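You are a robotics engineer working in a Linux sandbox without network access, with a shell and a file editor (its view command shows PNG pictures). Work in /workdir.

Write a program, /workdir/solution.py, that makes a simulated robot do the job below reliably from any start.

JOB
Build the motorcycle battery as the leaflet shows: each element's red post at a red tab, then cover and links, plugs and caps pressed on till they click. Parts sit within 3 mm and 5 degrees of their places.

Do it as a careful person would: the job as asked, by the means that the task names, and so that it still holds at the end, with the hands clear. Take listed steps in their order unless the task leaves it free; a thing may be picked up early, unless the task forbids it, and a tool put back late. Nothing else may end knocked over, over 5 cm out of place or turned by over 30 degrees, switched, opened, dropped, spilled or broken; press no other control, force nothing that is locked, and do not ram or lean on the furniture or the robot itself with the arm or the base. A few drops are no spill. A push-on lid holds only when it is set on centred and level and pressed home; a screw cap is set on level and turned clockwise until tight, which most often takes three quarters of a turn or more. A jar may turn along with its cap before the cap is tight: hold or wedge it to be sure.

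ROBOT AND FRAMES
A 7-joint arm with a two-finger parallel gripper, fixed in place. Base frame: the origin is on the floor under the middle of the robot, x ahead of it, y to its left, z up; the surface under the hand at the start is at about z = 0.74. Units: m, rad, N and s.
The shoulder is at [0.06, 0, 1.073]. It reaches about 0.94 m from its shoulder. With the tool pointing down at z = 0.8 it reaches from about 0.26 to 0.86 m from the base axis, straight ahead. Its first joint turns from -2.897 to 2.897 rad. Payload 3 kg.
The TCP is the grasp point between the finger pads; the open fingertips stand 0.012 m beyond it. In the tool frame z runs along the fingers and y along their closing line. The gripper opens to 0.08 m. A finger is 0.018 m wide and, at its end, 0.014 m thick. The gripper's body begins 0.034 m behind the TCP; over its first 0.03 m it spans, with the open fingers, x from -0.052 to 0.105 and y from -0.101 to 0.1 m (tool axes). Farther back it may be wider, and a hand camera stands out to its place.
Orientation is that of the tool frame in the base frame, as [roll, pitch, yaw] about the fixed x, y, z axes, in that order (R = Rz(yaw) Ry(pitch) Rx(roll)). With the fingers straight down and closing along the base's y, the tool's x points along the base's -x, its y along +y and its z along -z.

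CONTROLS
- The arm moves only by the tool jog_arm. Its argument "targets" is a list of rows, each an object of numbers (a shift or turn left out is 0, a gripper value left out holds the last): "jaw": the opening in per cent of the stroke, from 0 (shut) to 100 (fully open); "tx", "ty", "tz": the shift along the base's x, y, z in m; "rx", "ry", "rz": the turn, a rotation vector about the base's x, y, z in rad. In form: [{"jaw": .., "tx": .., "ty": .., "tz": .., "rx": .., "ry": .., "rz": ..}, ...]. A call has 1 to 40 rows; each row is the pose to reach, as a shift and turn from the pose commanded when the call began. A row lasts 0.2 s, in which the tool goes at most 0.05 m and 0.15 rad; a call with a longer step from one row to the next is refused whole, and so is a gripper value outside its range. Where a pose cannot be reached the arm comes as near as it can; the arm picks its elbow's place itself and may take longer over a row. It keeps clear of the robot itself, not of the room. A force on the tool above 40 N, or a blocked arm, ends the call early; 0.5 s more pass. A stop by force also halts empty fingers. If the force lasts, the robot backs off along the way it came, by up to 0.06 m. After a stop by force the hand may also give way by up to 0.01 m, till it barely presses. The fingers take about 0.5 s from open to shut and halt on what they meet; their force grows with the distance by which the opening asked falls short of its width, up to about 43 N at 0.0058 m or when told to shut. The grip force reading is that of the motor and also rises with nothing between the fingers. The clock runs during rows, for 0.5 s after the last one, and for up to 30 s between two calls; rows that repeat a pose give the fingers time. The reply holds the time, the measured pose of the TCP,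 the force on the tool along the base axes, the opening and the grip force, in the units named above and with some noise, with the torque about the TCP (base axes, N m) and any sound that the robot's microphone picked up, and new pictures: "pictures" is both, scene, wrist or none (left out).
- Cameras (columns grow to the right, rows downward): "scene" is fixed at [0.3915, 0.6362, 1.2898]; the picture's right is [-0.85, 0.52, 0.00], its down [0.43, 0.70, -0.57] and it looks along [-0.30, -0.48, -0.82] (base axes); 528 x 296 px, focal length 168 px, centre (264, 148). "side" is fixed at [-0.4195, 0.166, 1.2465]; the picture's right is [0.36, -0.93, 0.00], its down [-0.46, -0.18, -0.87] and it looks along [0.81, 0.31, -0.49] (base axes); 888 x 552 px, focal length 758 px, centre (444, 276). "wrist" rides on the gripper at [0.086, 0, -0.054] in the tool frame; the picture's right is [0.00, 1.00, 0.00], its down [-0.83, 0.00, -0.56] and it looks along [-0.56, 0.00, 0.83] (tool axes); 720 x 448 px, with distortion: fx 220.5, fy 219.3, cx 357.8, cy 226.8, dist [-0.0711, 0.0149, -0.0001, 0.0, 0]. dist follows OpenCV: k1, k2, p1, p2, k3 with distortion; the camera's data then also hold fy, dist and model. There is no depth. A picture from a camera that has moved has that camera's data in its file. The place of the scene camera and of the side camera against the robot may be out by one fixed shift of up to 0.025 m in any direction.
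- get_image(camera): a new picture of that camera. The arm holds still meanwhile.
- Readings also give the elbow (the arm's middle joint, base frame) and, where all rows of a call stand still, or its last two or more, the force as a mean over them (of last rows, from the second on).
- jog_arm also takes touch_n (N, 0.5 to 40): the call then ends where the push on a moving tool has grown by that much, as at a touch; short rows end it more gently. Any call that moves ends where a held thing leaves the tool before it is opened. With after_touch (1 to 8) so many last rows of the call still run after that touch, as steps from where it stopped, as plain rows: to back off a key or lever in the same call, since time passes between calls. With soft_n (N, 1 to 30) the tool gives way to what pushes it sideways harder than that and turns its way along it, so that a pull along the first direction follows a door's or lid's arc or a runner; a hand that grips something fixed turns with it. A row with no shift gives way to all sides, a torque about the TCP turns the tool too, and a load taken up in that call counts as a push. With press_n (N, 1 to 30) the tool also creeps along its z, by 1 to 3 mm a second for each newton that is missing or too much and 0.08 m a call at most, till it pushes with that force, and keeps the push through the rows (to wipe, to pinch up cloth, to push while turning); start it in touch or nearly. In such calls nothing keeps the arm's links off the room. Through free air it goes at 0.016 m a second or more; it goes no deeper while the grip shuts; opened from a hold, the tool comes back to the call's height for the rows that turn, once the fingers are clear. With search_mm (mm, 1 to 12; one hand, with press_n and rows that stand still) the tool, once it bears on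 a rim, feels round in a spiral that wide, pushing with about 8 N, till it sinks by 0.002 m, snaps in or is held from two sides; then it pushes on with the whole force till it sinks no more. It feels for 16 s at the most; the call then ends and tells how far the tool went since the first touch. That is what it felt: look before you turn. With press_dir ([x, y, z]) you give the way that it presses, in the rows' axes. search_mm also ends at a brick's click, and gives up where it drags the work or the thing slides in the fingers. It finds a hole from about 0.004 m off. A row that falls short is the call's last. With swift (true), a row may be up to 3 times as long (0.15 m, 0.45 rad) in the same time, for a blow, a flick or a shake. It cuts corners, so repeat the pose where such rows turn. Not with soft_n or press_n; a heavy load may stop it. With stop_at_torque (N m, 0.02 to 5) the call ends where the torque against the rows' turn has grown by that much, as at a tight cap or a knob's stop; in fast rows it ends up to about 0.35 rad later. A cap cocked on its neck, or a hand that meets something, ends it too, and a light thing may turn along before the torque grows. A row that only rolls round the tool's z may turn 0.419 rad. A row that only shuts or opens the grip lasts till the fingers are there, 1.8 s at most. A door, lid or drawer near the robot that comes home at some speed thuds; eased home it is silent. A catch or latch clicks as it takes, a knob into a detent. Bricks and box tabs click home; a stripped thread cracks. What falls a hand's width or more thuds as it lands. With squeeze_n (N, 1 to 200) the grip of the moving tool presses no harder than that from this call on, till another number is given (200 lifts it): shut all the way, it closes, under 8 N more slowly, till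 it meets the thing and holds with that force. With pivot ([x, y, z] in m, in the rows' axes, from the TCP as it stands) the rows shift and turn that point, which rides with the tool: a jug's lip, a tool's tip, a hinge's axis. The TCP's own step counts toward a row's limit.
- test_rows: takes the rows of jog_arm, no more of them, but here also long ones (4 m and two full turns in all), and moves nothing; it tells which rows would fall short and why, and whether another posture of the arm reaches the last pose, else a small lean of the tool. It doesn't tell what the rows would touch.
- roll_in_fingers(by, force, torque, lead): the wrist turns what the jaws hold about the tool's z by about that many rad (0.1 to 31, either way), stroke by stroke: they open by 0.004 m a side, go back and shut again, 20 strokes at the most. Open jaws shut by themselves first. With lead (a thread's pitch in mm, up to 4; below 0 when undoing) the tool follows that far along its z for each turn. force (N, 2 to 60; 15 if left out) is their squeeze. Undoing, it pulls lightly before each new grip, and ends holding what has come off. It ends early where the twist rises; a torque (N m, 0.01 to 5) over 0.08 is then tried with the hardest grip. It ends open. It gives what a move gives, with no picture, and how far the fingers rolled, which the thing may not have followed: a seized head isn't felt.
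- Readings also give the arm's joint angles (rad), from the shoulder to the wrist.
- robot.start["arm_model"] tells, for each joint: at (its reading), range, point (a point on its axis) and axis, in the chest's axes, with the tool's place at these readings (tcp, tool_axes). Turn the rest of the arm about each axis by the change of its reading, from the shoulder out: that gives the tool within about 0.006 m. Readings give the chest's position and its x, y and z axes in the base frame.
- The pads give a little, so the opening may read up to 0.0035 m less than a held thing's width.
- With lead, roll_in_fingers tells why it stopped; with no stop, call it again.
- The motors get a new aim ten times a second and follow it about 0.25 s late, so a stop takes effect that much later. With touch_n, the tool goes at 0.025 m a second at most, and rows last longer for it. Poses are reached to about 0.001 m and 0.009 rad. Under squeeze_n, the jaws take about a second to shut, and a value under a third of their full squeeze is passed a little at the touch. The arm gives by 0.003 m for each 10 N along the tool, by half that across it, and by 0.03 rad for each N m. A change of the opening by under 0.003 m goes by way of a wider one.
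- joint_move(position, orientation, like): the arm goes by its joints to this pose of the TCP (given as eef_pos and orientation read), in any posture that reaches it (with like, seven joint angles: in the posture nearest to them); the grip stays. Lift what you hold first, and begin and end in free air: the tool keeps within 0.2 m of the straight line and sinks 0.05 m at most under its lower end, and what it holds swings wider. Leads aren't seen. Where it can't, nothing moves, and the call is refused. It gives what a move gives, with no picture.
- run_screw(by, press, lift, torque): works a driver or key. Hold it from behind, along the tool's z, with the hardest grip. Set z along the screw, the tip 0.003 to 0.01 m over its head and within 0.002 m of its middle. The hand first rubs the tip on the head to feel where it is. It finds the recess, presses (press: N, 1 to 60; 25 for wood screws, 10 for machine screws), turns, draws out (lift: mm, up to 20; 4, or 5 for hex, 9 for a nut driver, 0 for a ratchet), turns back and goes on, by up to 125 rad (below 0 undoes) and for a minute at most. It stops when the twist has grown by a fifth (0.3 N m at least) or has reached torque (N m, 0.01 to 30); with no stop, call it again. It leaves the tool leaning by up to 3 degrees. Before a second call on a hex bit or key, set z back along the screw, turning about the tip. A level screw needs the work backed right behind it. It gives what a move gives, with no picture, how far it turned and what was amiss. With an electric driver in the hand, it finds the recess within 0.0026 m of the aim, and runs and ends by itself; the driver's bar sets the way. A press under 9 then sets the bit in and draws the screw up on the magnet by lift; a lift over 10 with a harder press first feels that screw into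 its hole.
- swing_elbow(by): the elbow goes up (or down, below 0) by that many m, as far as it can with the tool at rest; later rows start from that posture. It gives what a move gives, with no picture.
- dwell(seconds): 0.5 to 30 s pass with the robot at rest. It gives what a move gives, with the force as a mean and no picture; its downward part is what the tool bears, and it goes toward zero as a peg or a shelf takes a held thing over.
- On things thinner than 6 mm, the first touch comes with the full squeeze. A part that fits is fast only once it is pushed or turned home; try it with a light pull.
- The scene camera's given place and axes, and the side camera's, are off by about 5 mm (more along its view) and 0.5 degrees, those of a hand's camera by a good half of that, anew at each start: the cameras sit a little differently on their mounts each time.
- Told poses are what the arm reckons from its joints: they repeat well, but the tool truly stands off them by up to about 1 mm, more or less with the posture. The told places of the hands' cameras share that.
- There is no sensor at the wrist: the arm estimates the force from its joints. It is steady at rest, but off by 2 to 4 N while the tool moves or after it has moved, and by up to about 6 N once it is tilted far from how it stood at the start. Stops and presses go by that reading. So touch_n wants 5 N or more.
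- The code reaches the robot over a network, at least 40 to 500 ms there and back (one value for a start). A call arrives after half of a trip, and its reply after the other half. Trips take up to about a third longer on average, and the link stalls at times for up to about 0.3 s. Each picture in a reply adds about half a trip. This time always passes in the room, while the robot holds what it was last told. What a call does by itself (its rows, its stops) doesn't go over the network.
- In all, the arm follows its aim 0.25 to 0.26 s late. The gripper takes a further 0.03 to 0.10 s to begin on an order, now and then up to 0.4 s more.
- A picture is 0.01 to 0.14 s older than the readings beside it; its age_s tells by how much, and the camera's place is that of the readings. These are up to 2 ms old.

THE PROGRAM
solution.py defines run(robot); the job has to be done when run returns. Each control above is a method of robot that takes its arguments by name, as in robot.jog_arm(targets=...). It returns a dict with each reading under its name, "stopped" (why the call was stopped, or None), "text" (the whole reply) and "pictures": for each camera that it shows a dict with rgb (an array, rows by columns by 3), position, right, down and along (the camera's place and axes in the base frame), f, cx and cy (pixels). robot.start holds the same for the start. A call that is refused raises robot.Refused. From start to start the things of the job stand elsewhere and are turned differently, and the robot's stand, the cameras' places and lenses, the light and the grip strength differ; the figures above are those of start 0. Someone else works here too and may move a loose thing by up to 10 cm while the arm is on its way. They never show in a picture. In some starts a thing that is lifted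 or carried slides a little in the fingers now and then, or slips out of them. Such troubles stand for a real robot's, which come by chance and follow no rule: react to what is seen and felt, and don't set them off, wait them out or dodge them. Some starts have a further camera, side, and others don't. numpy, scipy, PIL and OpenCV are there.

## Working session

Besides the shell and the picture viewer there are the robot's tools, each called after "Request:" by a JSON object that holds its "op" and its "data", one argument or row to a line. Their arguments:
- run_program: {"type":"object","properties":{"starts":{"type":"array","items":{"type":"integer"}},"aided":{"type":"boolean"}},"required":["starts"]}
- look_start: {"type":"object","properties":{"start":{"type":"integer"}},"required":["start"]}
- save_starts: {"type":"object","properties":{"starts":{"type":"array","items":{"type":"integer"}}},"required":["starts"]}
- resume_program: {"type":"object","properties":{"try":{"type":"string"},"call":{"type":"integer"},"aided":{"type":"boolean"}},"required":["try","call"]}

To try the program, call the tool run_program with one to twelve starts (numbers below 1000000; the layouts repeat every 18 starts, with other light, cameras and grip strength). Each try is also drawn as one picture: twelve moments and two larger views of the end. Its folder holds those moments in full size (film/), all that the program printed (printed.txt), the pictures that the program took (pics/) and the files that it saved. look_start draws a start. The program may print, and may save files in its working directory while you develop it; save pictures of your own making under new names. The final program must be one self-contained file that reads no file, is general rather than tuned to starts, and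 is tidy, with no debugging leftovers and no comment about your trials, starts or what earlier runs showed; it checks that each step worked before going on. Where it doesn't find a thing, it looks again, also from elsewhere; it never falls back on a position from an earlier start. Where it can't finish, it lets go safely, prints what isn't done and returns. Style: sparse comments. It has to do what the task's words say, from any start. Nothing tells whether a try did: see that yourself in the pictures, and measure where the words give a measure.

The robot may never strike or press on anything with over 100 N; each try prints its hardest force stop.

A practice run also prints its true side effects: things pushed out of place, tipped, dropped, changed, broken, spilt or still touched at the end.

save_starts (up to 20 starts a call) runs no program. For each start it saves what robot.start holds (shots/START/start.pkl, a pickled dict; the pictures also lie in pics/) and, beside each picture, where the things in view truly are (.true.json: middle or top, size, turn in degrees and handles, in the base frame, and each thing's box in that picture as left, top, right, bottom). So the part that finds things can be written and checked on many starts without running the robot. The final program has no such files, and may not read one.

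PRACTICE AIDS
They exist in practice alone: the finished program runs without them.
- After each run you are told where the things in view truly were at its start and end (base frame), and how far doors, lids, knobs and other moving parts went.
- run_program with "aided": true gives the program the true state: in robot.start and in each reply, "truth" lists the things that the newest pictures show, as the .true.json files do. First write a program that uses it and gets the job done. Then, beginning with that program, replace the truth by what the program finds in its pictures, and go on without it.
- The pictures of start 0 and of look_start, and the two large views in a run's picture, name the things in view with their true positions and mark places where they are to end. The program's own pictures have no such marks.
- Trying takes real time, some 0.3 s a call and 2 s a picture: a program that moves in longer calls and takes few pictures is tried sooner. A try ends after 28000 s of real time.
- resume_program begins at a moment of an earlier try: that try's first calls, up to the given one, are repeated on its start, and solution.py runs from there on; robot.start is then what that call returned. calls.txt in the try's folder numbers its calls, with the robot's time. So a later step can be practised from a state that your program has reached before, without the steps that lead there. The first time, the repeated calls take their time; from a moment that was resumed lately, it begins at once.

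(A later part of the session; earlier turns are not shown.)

View /workdir/pics/s0.png

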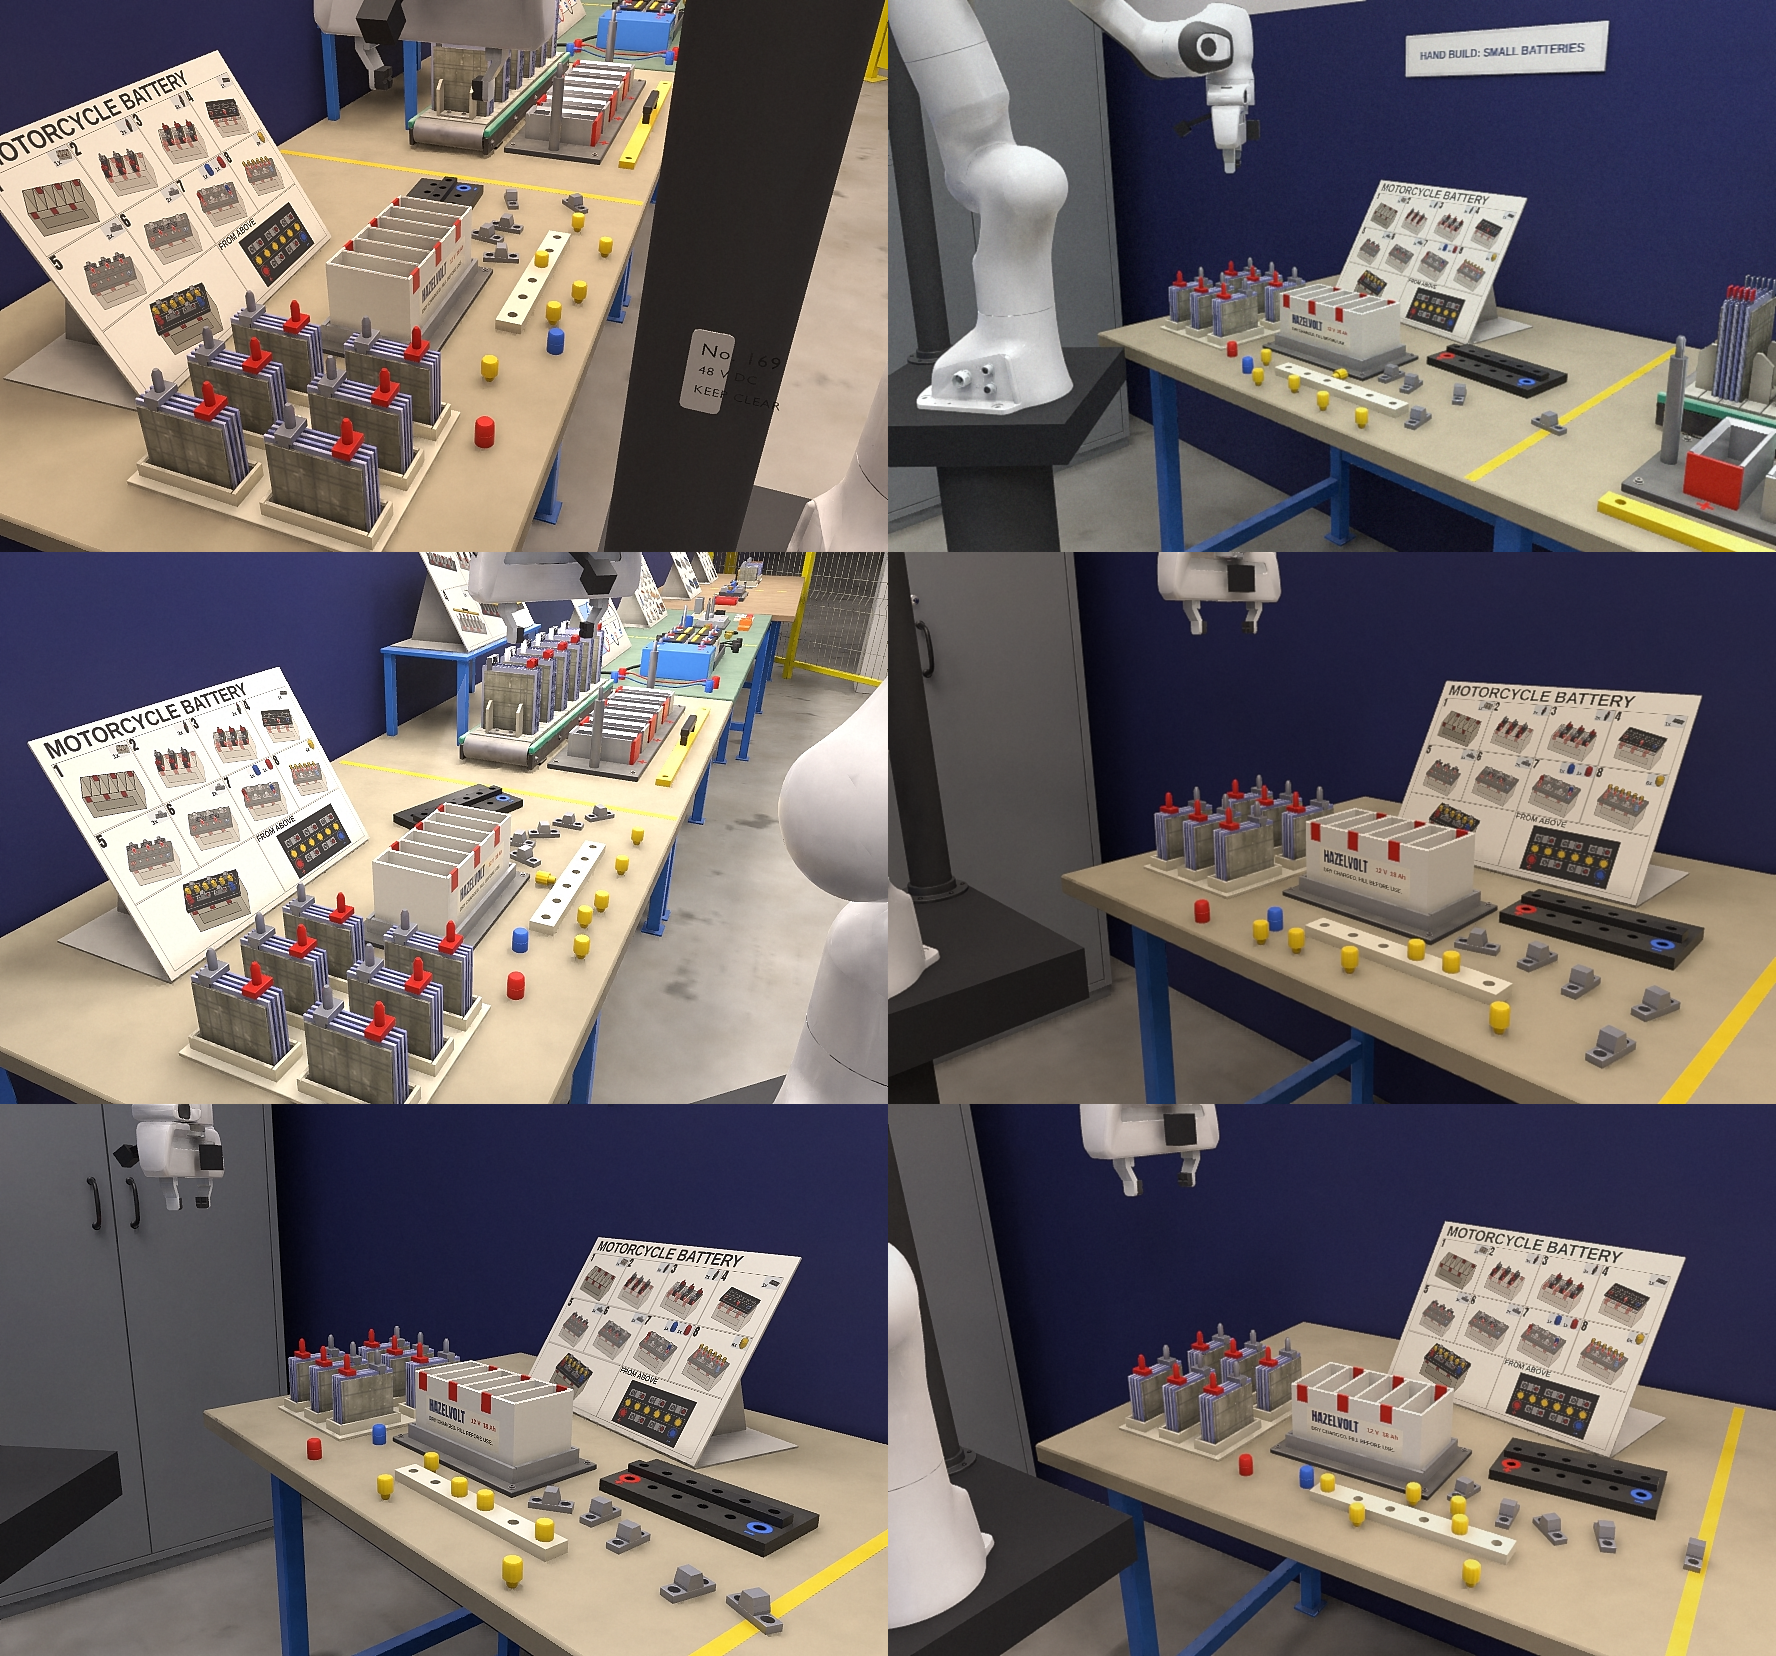

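View /workdir/pics/w0.png

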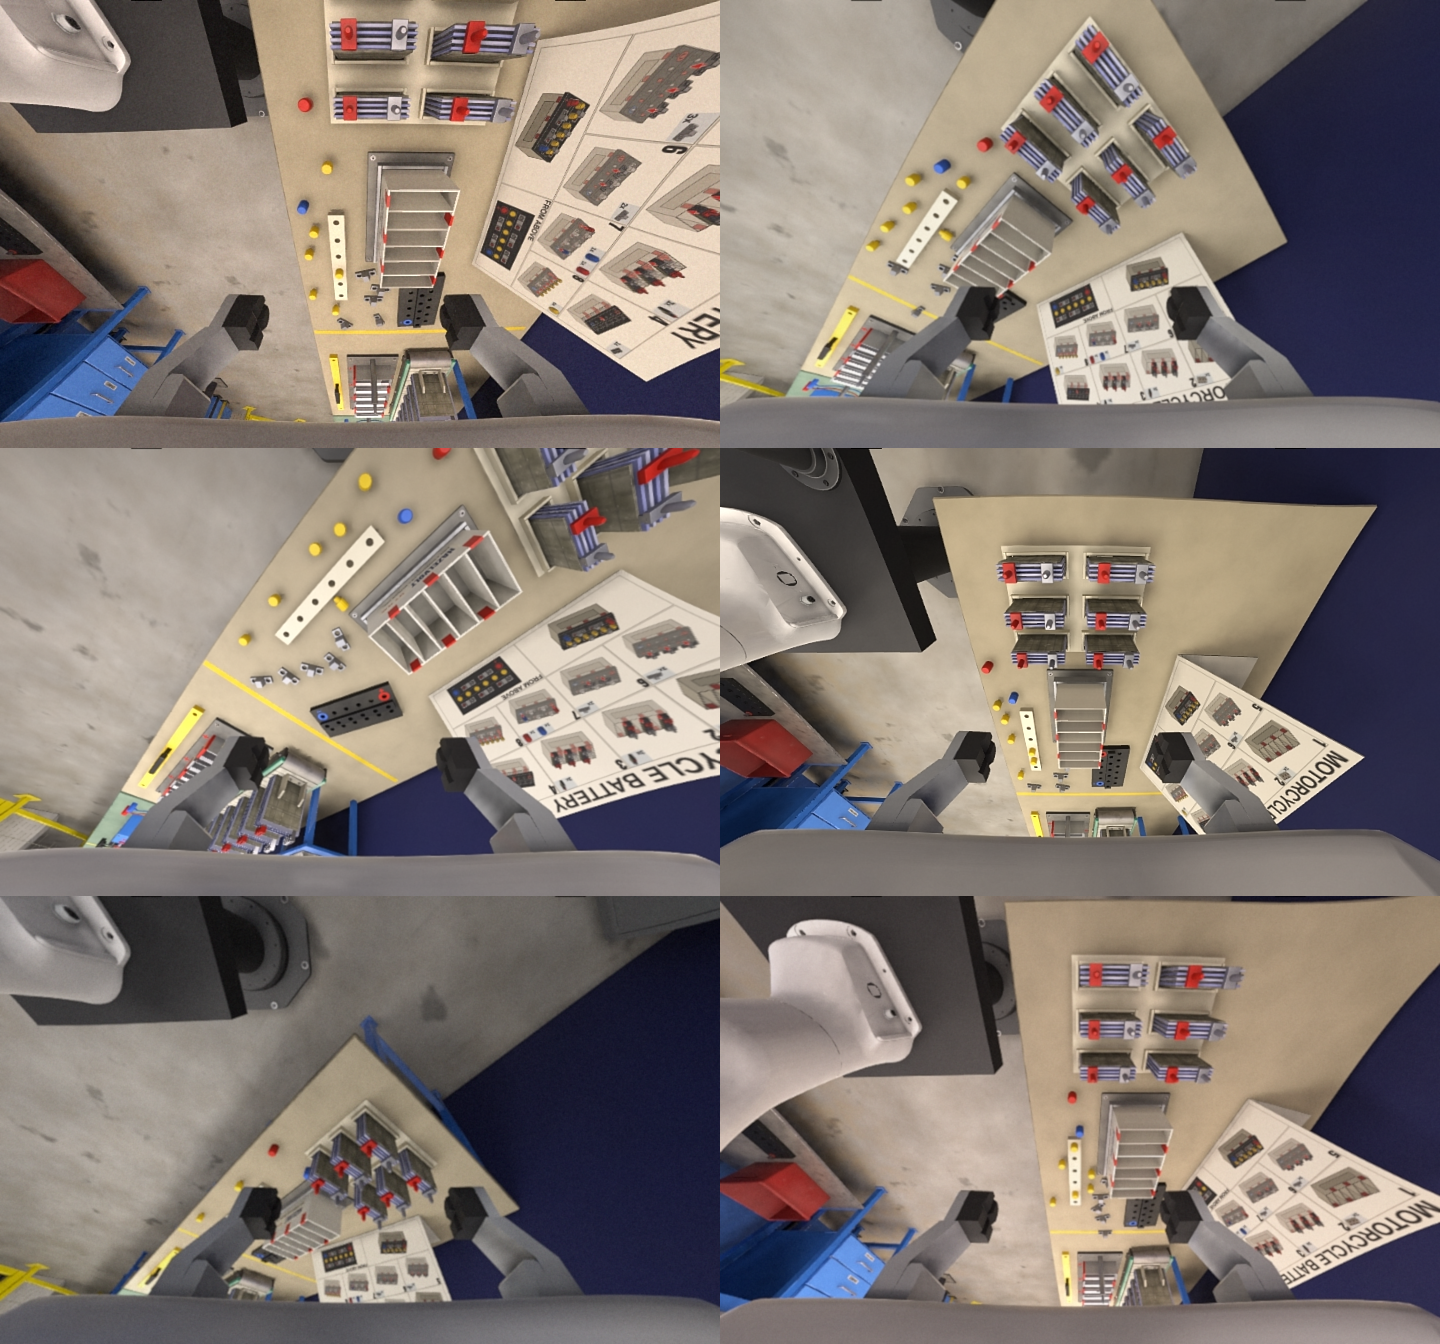

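View /workdir/pics/s1.png

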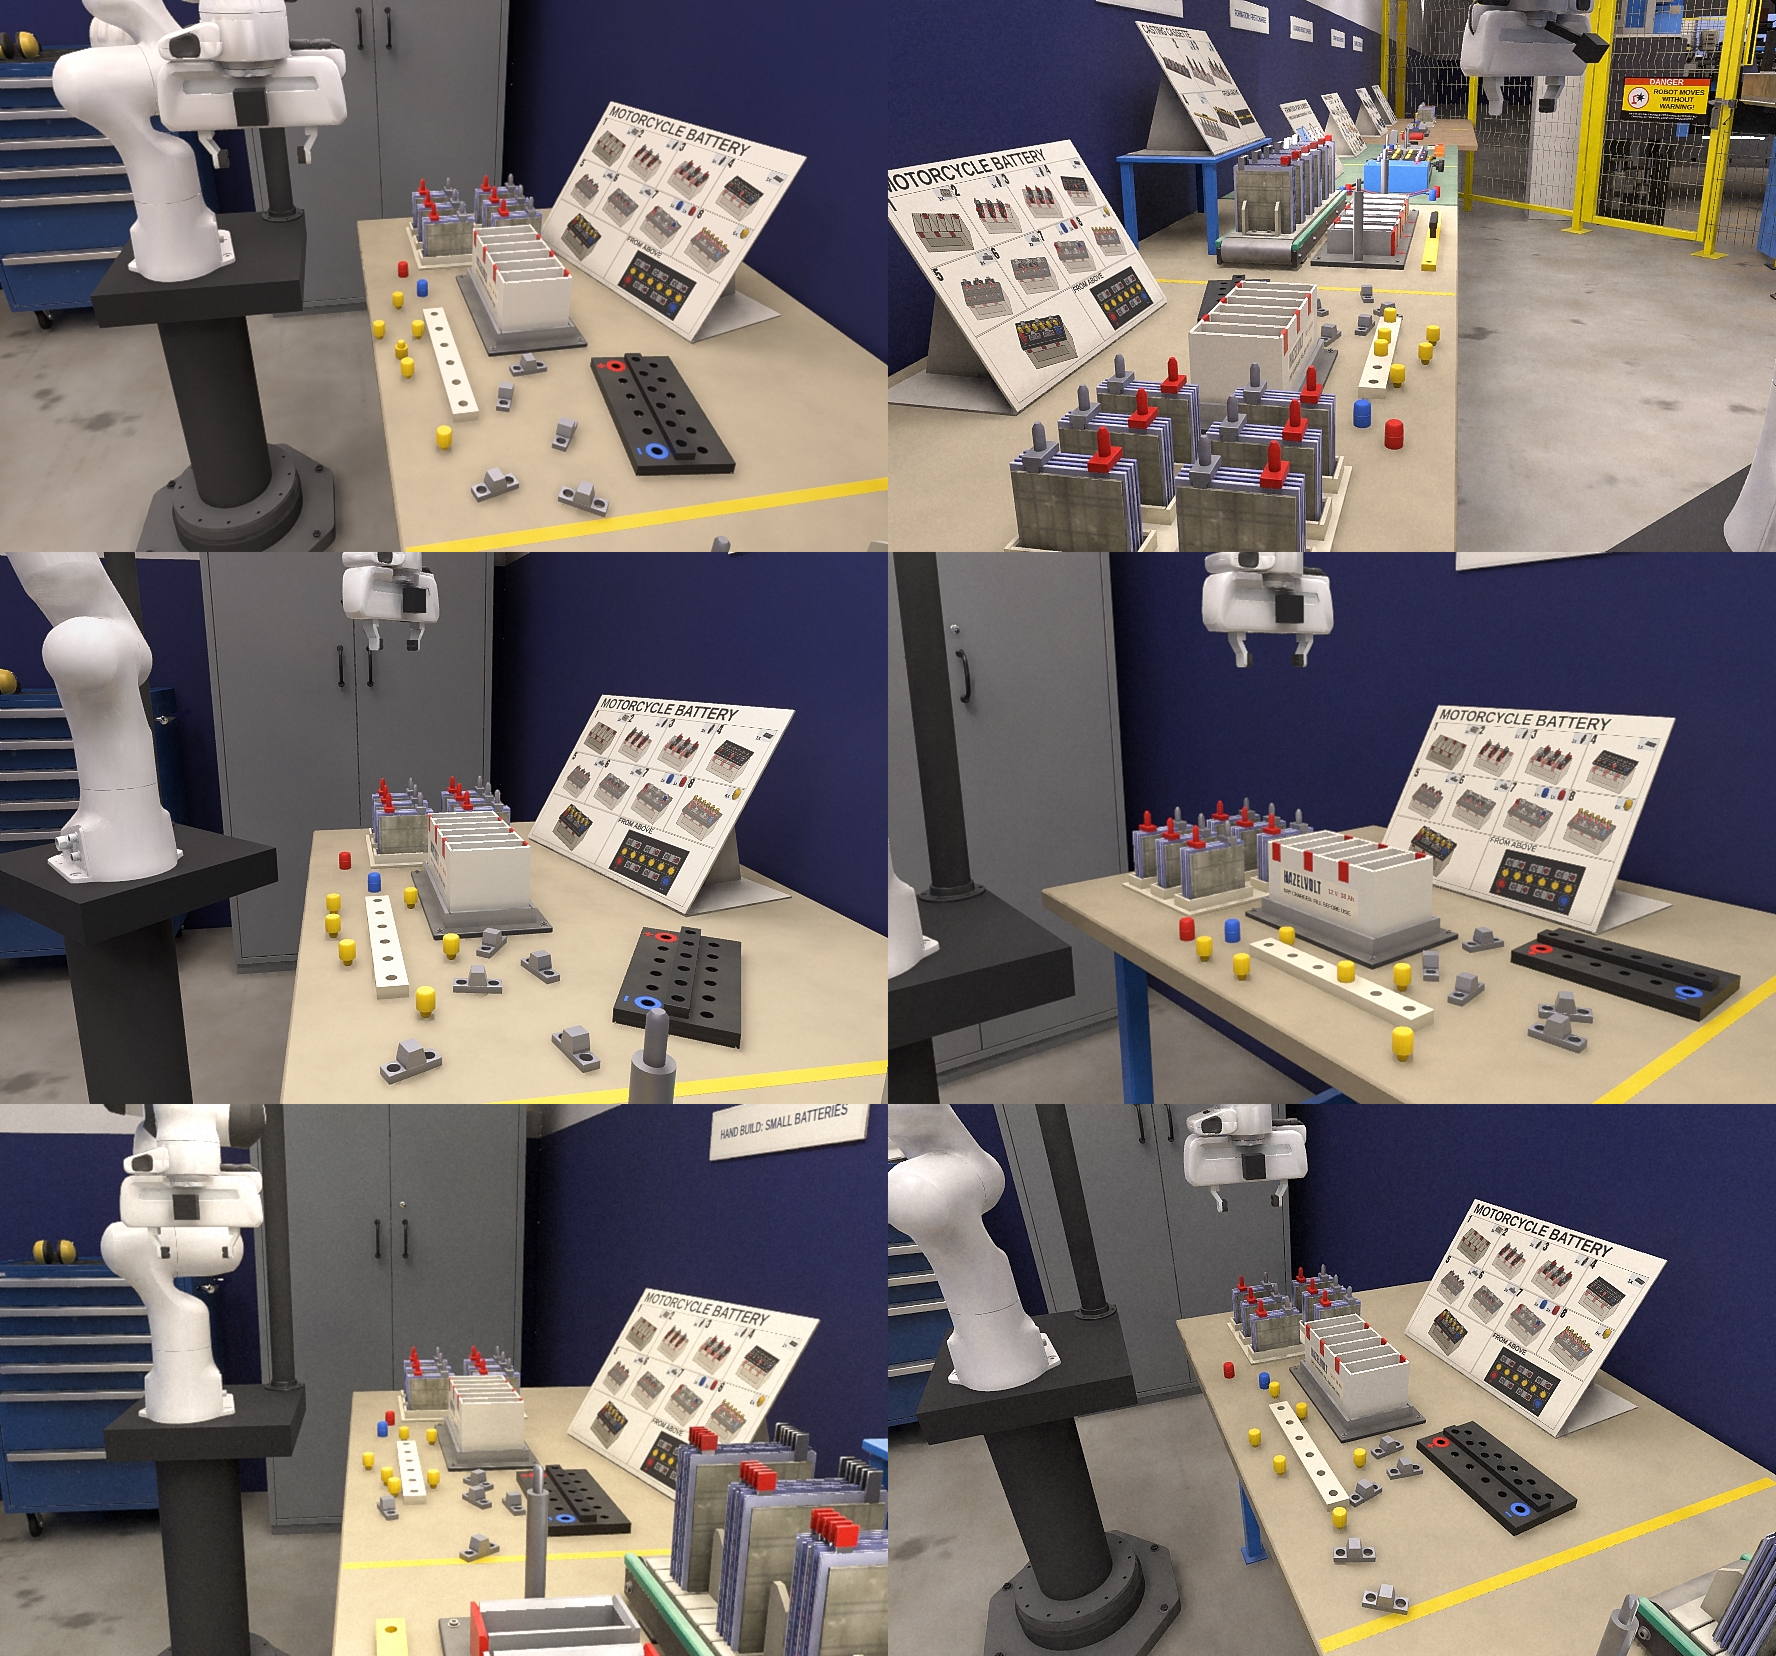

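View /workdir/pics/s2.png

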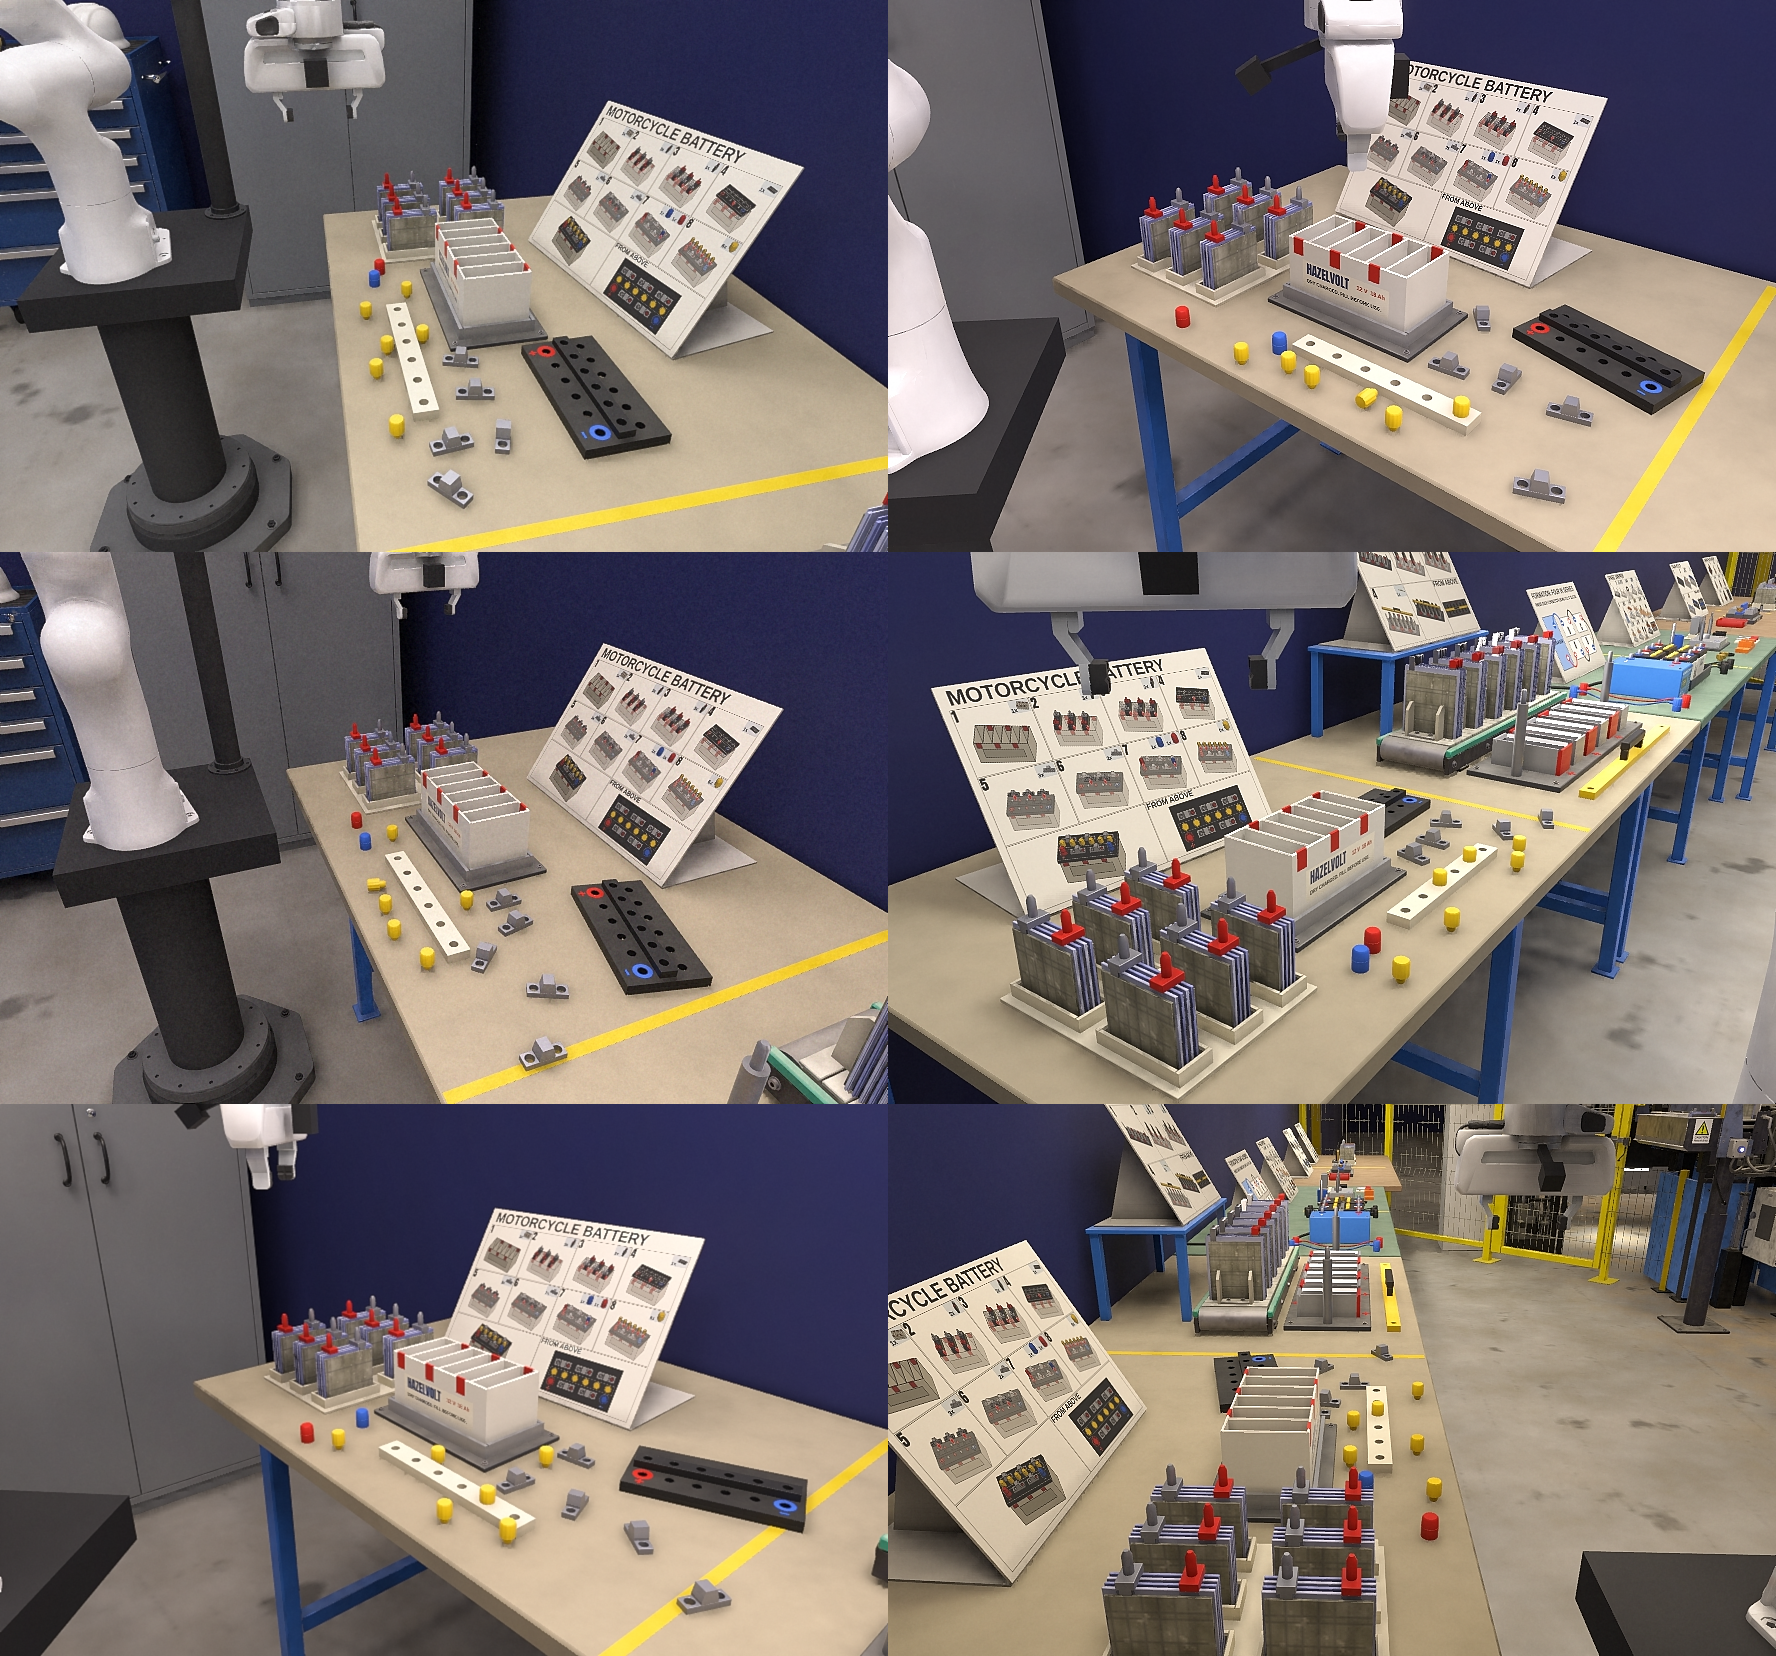

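```bash
cd /workdir; cat > tools_list2.py <<'E'
import json,pickle,sys,numpy as np
for s in range(18):
    seen={}
    st=pickle.load(open(f'shots/{s}/start.pkl','rb'))
    for c in ['scene','wrist','side']:
        d=json.load(open(f'shots/{s}/pics/000_{c}.true.json'))
        for t in d['things']:
            seen[(t['name'],tuple(t['centre']))]=t
    el=[t for t in seen.values() if t['name']=='cell element']
    c=np.mean([t['centre'] for t in el],0); yaw=el[0]['yaw']; a=np.radians(yaw)
    R=np.array([[np.cos(a),-np.sin(a)],[np.sin(a),np.cos(a)]])
    print('==',s,'n',len(el),'rack',c[:2].round(3),set(t['yaw'] for t in el), 'names',len(set(k[0] for k in seen)))
    o=''
    for k in sorted(seen):
        t=seen[k]
        if t['name']=='cell element': continue
        p=R.T@(np.array(t['centre'][:2])-c[:2])
        o+=f" {t['name'].split()[-1]}({p[0]*1000:.0f},{p[1]*1000:.0f},{t['yaw']-yaw:.0f}{',T%d'%t['tilt'] if t['tilt'] else ''}{',z%.3f'%t['centre'][2] if t['centre'][2]>0.754 else ''})"
        if 'cover' in t['name']: o+=f"r={np.hypot(t['centre'][0]-.06,t['centre'][1]):.3f}"
    print(o)
E
python3 tools_list2.py
```

```text
== 0 n 6 rack [0.06  0.505] {0.0} names 4
 link(436,-63,105) link(489,-24,80) link(532,-41,-92) link(629,-20,-155) link(647,-121,-133) cover(544,83,4)r=0.801 plug(168,-134,-81) plug(303,-171,-79) plug(363,-189,56) plug(418,-125,0,z0.758)
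== 1 n 6 rack [0.364 0.35 ] {-45.0} names 4
 link(420,-21,89) link(559,-131,98) link(469,-33,100) link(551,-17,-62) link(703,-21,169) cover(529,119,-6)r=0.764 plug(281,-191,-113) plug(219,-119,-35) plug(346,-172,-73) plug(363,-89,0,T90)
== 2 n 6 rack [0.364 0.35 ] {-45.0} names 4
 link(443,-39,-109) link(491,-11,90) link(541,-37,-61) link(594,-61,90) link(649,-99,139) cover(561,124,-21)r=0.790 plug(235,-186,211) plug(303,-170,100) plug(350,-179,-18) plug(387,-91,180,T90)
== 3 n 6 rack [0.06  0.555] {0.0} names 4
 link(439,-37,-167) link(509,-25,80) link(570,-49,-94) link(642,-147,-101) link(643,-46,-108) cover(519,108,2)r=0.842 plug(243,-192,163) plug(291,-181,-93) plug(369,-178,-101) plug(418,-125,0,z0.758)
== 4 n 6 rack [0.47  0.456] {-45.0} names 4
 link(441,-47,33) link(494,-25,90) link(551,-48,90) link(642,-80,77) link(699,-68,-21) cover(544,90,0)r=0.870 plug(305,-181,217) plug(278,-95,62) plug(373,-126,0,z0.758) plug(417,-125,0,z0.758)
== 5 n 6 rack [0.06  0.505] {0.0} names 4
 link(428,-27,75) link(494,-49,94) link(547,-54,-43) link(605,-35,112) link(699,-20,92) cover(541,89,3)r=0.803 plug(282,-125,0,z0.758) plug(345,-158,-65) plug(382,-80,-45) plug(442,-81,-153)
== 6 n 6 rack [0.06  0.555] {0.0} names 4
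 link(436,-19,95) link(492,-66,-23) link(574,-15,-36) link(640,-117,104) link(675,-31,54) cover(552,110,-8)r=0.864 plug(231,-176,-160) plug(317,-214,-167) plug(326,-157,-26) plug(372,-187,-135,T180)
== 7 n 6 rack [0.399 0.385] {-45.0} names 4
 link(447,-43,164) link(499,-88,170) link(566,-117,48) link(566,2,59) link(655,-73,14) cover(583,132,14)r=0.848 plug(303,-152,150) plug(382,-182,176) plug(373,-124,0,z0.758) plug(417,-125,0,z0.758)
== 8 n 6 rack [0.399 0.385] {-45.0} names 4
 link(428,-1,-38) link(520,-37,77) link(645,-120,-67) link(496,36,18) link(647,21,193) cover(544,176,-33)r=0.858 plug(289,-184,-15) plug(362,-184,69) plug(281,-80,77) plug(445,-52,-96)
== 9 n 6 rack [0.06  0.505] {0.0} names 4
 link(433,84,74) link(441,-20,133) link(507,-39,102) link(601,-5,35) link(623,-53,7) cover(584,130,3)r=0.863 plug(245,-189,-16) plug(282,-98,-164) plug(318,-188,112) plug(418,-125,0,z0.758)
== 10 n 6 rack [0.06  0.555] {0.0} names 4
 link(460,-26,36) link(527,-38,28) link(552,-164,15) link(553,10,-170) link(691,-57,123) cover(545,90,0)r=0.844 plug(229,-126,-157) plug(248,-79,-28) plug(370,-190,-161) plug(461,-94,-59)
== 11 n 6 rack [0.11  0.555] {0.0} names 4
 link(438,-8,99) link(493,-8,84) link(516,-82,107) link(608,-140,-112) link(684,-136,55) cover(545,102,6)r=0.886 plug(225,-118,173) plug(306,-97,-170) plug(348,-188,102) plug(426,-173,34)
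== 12 n 6 rack [0.06  0.605] {0.0} names 4
 link(423,-57,71) link(495,-55,77) link(576,-105,96) link(576,-43,161) link(641,-122,38) cover(523,90,1)r=0.870 plug(227,-101,24) plug(278,-174,-78) plug(361,-99,-168) plug(378,-154,-60)
== 13 n 6 rack [0.399 0.385] {-45.0} names 4
 link(443,-45,6) link(626,-169,23) link(512,-22,93) link(415,87,128) link(598,-35,195) cover(581,106,-14)r=0.827 plug(231,-199,223) plug(291,-176,2) plug(334,-181,76) plug(406,-163,-2,T90)
== 14 n 6 rack [0.06  0.505] {0.0} names 4
 link(442,-16,91) link(494,-25,101) link(536,-94,133) link(619,-50,63) link(700,-104,88) cover(571,115,-15)r=0.843 plug(205,-108,-5) plug(333,-176,164,T90) plug(393,-181,95) plug(429,-70,59)
== 15 n 6 rack [0.435 0.421] {-45.0} names 4
 link(447,-45,75) link(511,-43,-92) link(611,-113,43) link(695,-152,31) link(592,-24,-62) cover(544,85,2)r=0.825 plug(163,-187,-104) plug(293,-182,89) plug(373,-125,0,z0.758) plug(495,-182,49)
== 16 n 6 rack [0.364 0.633] {-45.0} names 4
 link(444,-57,-97) link(528,-42,110) link(450,53,7) link(616,-41,-36) link(721,-82,66) cover(611,124,23)r=0.873 plug(211,-170,93) plug(339,-98,17) plug(447,-179,52) plug(434,11,57)
== 17 n 6 rack [0.06  0.555] {0.0} names 4
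 link(435,-28,88) link(479,-43,80) link(550,-90,92) link(622,-30,-38) link(701,-140,-147) cover(555,90,14)r=0.851 plug(202,-188,23) plug(282,-86,-143) plug(392,-89,20) plug(418,-125,0,z0.758)
```

```bash
mkdir -p /workdir/dev; cd /workdir; cat > dev/base0.py <<'E'
import numpy as np, pickle, os, time
from scipy.spatial.transform import Rotation as Rot
def Rdown(psi, tilt=0.0):
    return Rot.from_euler('z',psi).as_matrix()@Rot.from_euler('y',tilt).as_matrix()@np.diag([-1.,1,-1])
class A:
    def __init__(s,robot):
        s.r=robot; s.last=robot.start; s.log=[]
    @property
    def p(s): return np.array(s.last['eef_pos'])
    @property
    def R(s): return Rot.from_euler('xyz',s.last['orientation']).as_matrix()
    def go(s,p,R=None,pic=None,step=0.04,hold=1,jaw=None,**k):
        R=s.R if R is None else R
        d=np.array(p)-s.p; w=Rot.from_matrix(R@s.R.T).as_rotvec()
        n=int(max(1,np.ceil(np.linalg.norm(d)/step),np.ceil(np.linalg.norm(w)/0.14)))
        rows=[dict(zip(('tx','ty','tz','rx','ry','rz'),map(float,np.r_[d,w]*min(1,i/n)))) for i in range(1,n+1+hold)]
        if jaw is not None:
            for r in rows: r['jaw']=jaw
        if pic: k['pictures']=pic
        t=time.time()
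        s.last=s.r.jog_arm(targets=rows,**k)
        e=Rot.from_matrix(R@s.R.T).as_rotvec()
        print('go',np.round(p,4),'err mm',np.round((s.p-p)*1000,1),'rot',np.round(e,4),'F',s.last['wrist_force'],'w',s.last['width'],s.last['stopped'],'t',s.last['time'],'real',round(time.time()-t,1))
        s.log.append(s.last)
        return s.last
    def save(s,name='log.pkl'):
        pickle.dump(s.log,open(name,'wb'))
E
cat dev/base0.py > solution.py; cat >> solution.py <<'E'
def run(robot):
    a=A(robot); print(os.getcwd()); print(robot.start.keys())
    r=a.go([0.33,0.50,1.05],Rdown(np.pi/2),pic='wrist'); print(r['text']); print(r.get('truth'))
    for x in (0.24,0.34,0.44):
        a.go([x,0.62,0.99],Rdown(np.pi/2,-0.3),pic='wrist')
    for x in (0.44,0.34,0.24):
        a.go([x,0.60,0.90],Rdown(np.pi/2,-0.3),pic='wrist')
    a.go([0.32,0.55,0.95],Rdown(np.pi/2),pic='wrist')
    a.go([0.32,0.58,0.87],Rdown(np.pi/2),pic='wrist')
    a.go([0.32,0.50,0.87],Rdown(np.pi/2),pic='wrist')
    a.go([0.32,0.50,0.90],Rdown(0),pic='wrist')
    a.go([0.42,0.50,0.87],Rdown(0),pic='wrist')
    a.go([0.60,0.55,0.90],Rdown(0))
    a.go([0.62,0.588,0.80],Rdown(0),pic='wrist')
    a.go([0.60,0.60,0.80],Rdown(np.pi/2),pic='wrist')
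    a.go([0.60,0.52,0.79],Rdown(np.pi/2),pic='wrist')
    a.go([0.59,0.464,0.79],Rdown(np.pi/2),pic='wrist')
    a.go([0.59,0.464,0.90],Rdown(np.pi/2))
    a.go([0.36,0.33,0.90],Rdown(np.pi/2))
    a.go([0.36,0.33,0.80],Rdown(np.pi/2),pic='wrist')
    a.go([0.30,0.33,0.79],Rdown(np.pi/2),pic='wrist')
    a.go([0.30,0.33,0.93],Rdown(np.pi/2))
    a.go([0.13,0.44,0.89],Rdown(np.pi/2),pic='wrist')
    a.go([0.13,0.44,0.89],Rdown(np.pi),pic='wrist')
    print(a.last['text'])
    a.save()
E
```

```text
(no output)
```

Request:
{"op": "run_program", "data": {
  "starts": [0],
  "aided": true
}}

```text
start 0: the program ran to its end; ended at 43 s after 24 calls; force stops 0; side effects: none; picture: runs/003_start0/film.png
truly, at the start (base frame, m): cell element middle [-0.01, 0.44, 0.801], turned 0.0 degrees; cell element middle [0.06, 0.44, 0.801], turned 0.0 degrees; cell element middle [0.13, 0.44, 0.801], turned 0.0 degrees; cell element middle [-0.01, 0.57, 0.801], turned 0.0 degrees; cell element middle [0.06, 0.57, 0.801], turned 0.0 degrees; cell element middle [0.13, 0.57, 0.801], turned 0.0 degrees; motorcycle battery cover middle [0.604, 0.588, 0.753], turned 4.0 degrees; cell link middle [0.496, 0.442, 0.751], turned 105.0 degrees; cell link middle [0.549, 0.481, 0.751], turned 80.0 degrees; cell link middle [0.592, 0.464, 0.751], turned -92.0 degrees; cell link middle [0.689, 0.485, 0.751], turned -155.0 degrees; cell link middle [0.707, 0.384, 0.751], turned -133.0 degrees; push-in vent plug middle [0.228, 0.371, 0.753], turned -81.0 degrees; push-in vent plug middle [0.363, 0.334, 0.753], turned -79.0 degrees; push-in vent plug middle [0.423, 0.316, 0.753], turned 56.0 degrees; push-in vent plug middle [0.478, 0.38, 0.758], turned 0.0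 degrees
truly, at the end (base frame, m): cell element middle [-0.01, 0.44, 0.801], turned 0.0 degrees; cell element middle [0.06, 0.44, 0.801], turned 0.0 degrees; cell element middle [0.13, 0.44, 0.801], turned 0.0 degrees; cell element middle [-0.01, 0.57, 0.801], turned 0.0 degrees; cell element middle [0.06, 0.57, 0.801], turned 0.0 degrees; cell element middle [0.13, 0.57, 0.801], turned 0.0 degrees; motorcycle battery cover middle [0.659, 0.59, 0.753], turned 4.0 degrees; cell link middle [0.496, 0.442, 0.751], turned 105.0 degrees; cell link middle [0.549, 0.481, 0.751], turned 80.0 degrees; cell link middle [0.592, 0.464, 0.751], turned -92.0 degrees; cell link middle [0.689, 0.485, 0.751], turned -155.0 degrees; cell link middle [0.707, 0.384, 0.751], turned -133.0 degrees; push-in vent plug middle [0.228, 0.371, 0.753], turned -81.0 degrees; push-in vent plug middle [0.363, 0.334, 0.753], turned -79.0 degrees; push-in vent plug middle [0.423, 0.316, 0.753], turned 56.0 degrees; push-in vent plug middle [0.478, 0.38, 0.758], turned 0.0 degrees
.95] err mm [ 0.  -0.5  0. ] rot [-0.      0.0016 -0.0038] F [-1.0, 0.9, -0.7] w 0.0801 None t 13.5 real 2.4
go [0.32 0.58 0.87] err mm [0.2 0.3 0.1] rot [-0.      0.0016 -0.0038] F [0.4, -0.8, -0.3] w 0.0801 None t 14.8 real 1.9
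go [0.32 0.5  0.87] err mm [-0.3  0.5  0.5] rot [0.     0.0016 0.0032] F [-0.8, 2.2, -1.1] w 0.0801 None t 16.2 real 2.1
go [0.32 0.5  0.9 ] err mm [-0.1  0.  -0.4] rot [-0.0036  0.004  -0.0016] F [0.1, 0.4, -1.2] w 0.0801 None t 19.4 real 3.1
go [0.42 0.5  0.87] err mm [ 0.4 -0.3 -0.2] rot [ 0.0036 -0.004   0.0036] F [0.3, 1.2, 0.1] w 0.0801 None t 20.8 real 2.4
go [0.6  0.55 0.9 ] err mm [-0.8 -0.4 -0.2] rot [-0.0004 -0.002   0.0016] F [0.8, 0.1, -0.7] w 0.0801 None t 22.6 real 1.0
go [0.62  0.588 0.8  ] err mm [-3.3 -5.6 11.3] rot [-0.0006  0.005  -0.0056] F [0.5, 0.6, 1.4] w 0.0801 None t 24.1 real 2.5
go [0.6 0.6 0.8] err mm [ 0.5 -3.6  2.1] rot [0.0003 0.0036 0.1942] F [-0.2, -0.1, -1.1] w 0.0801 None t 26.8 real 3.2
go [0.6  0.52 0.79] err mm [ 0.3 -0.8 -0.1] rot [-0.003   0.0016  0.0032] F [1.0, -0.5, -0.8] w 0.0801 None t 28.5 real 2.4
go [0.59  0.464 0.79 ] err mm [-0.7  0.8 -0.1] rot [-0.     -0.0006  0.0032] F [0.7, 0.6, -0.9] w 0.0801 None t 29.7 real 1.9
go [0.59  0.464 0.9  ] err mm [0.4 0.1 0. ] rot [-0.     -0.0006  0.0032] F [2.0, 1.0, -1.4] w 0.0801 None t 31.1 real 0.8
go [0.36 0.33 0.9 ] err mm [-0.4  0.2 -0.5] rot [ 0.002   0.0004 -0.0048] F [0.8, 0.0, -1.1] w 0.0801 None t 33.3 real 1.1
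go [0.36 0.33 0.8 ] err mm [ 0.1 -0.1 -0.2] rot [-0.002  -0.0016 -0.0058] F [0.1, 0.3, -0.4] w 0.0801 None t 34.6 real 2.5
go [0.3  0.33 0.79] err mm [-0.1 -0.3  0.8] rot [-0.002   0.0006  0.0032] F [0.2, 0.1, -1.0] w 0.0801 None t 35.8 real 1.9
go [0.3  0.33 0.93] err mm [ 0.2 -0.4 -0.3] rot [-0.002   0.0006  0.0032] F [0.6, 0.1, 1.4] w 0.0801 None t 37.4 real 0.9
go [0.13 0.44 0.89] err mm [-0.2  0.4 -0.2] rot [ 0.002   0.0016 -0.0018] F [1.6, -1.4, -1.9] w 0.0801 None t 39.4 real 2.0
go [0.13 0.44 0.89] err mm [0.8 0.3 0. ] rot [ 0.0036  0.005  -0.002 ] F [-0.7, 0.3, -1.2] w 0.0801 None t 42.5 real 3.0
time: 42.5
eef_pos: [0.1308, 0.4403, 0.89]
orientation: [3.138, -0.005, 0.002]
wrist_force: [-0.7, 0.3, -1.2]
wrist_torque: [-0.02, 0.12, 0.07]
width: 0.0801
grasp_force: 0.1
joint angles: [0.935, 0.037, 0.471, 2.576, -0.044, 0.536, -1.698]
elbow: [0.08, 0.0908, 1.386]
joints allow a turn about the tool's z of: [3.665, -1.92]
chest position: [0.0, -0.0, 1.0729]
chest axes: [[1.0, 0.0, 0.0], [0.0, 1.0, 0.0], [0.0, 0.0, 1.0]]
```

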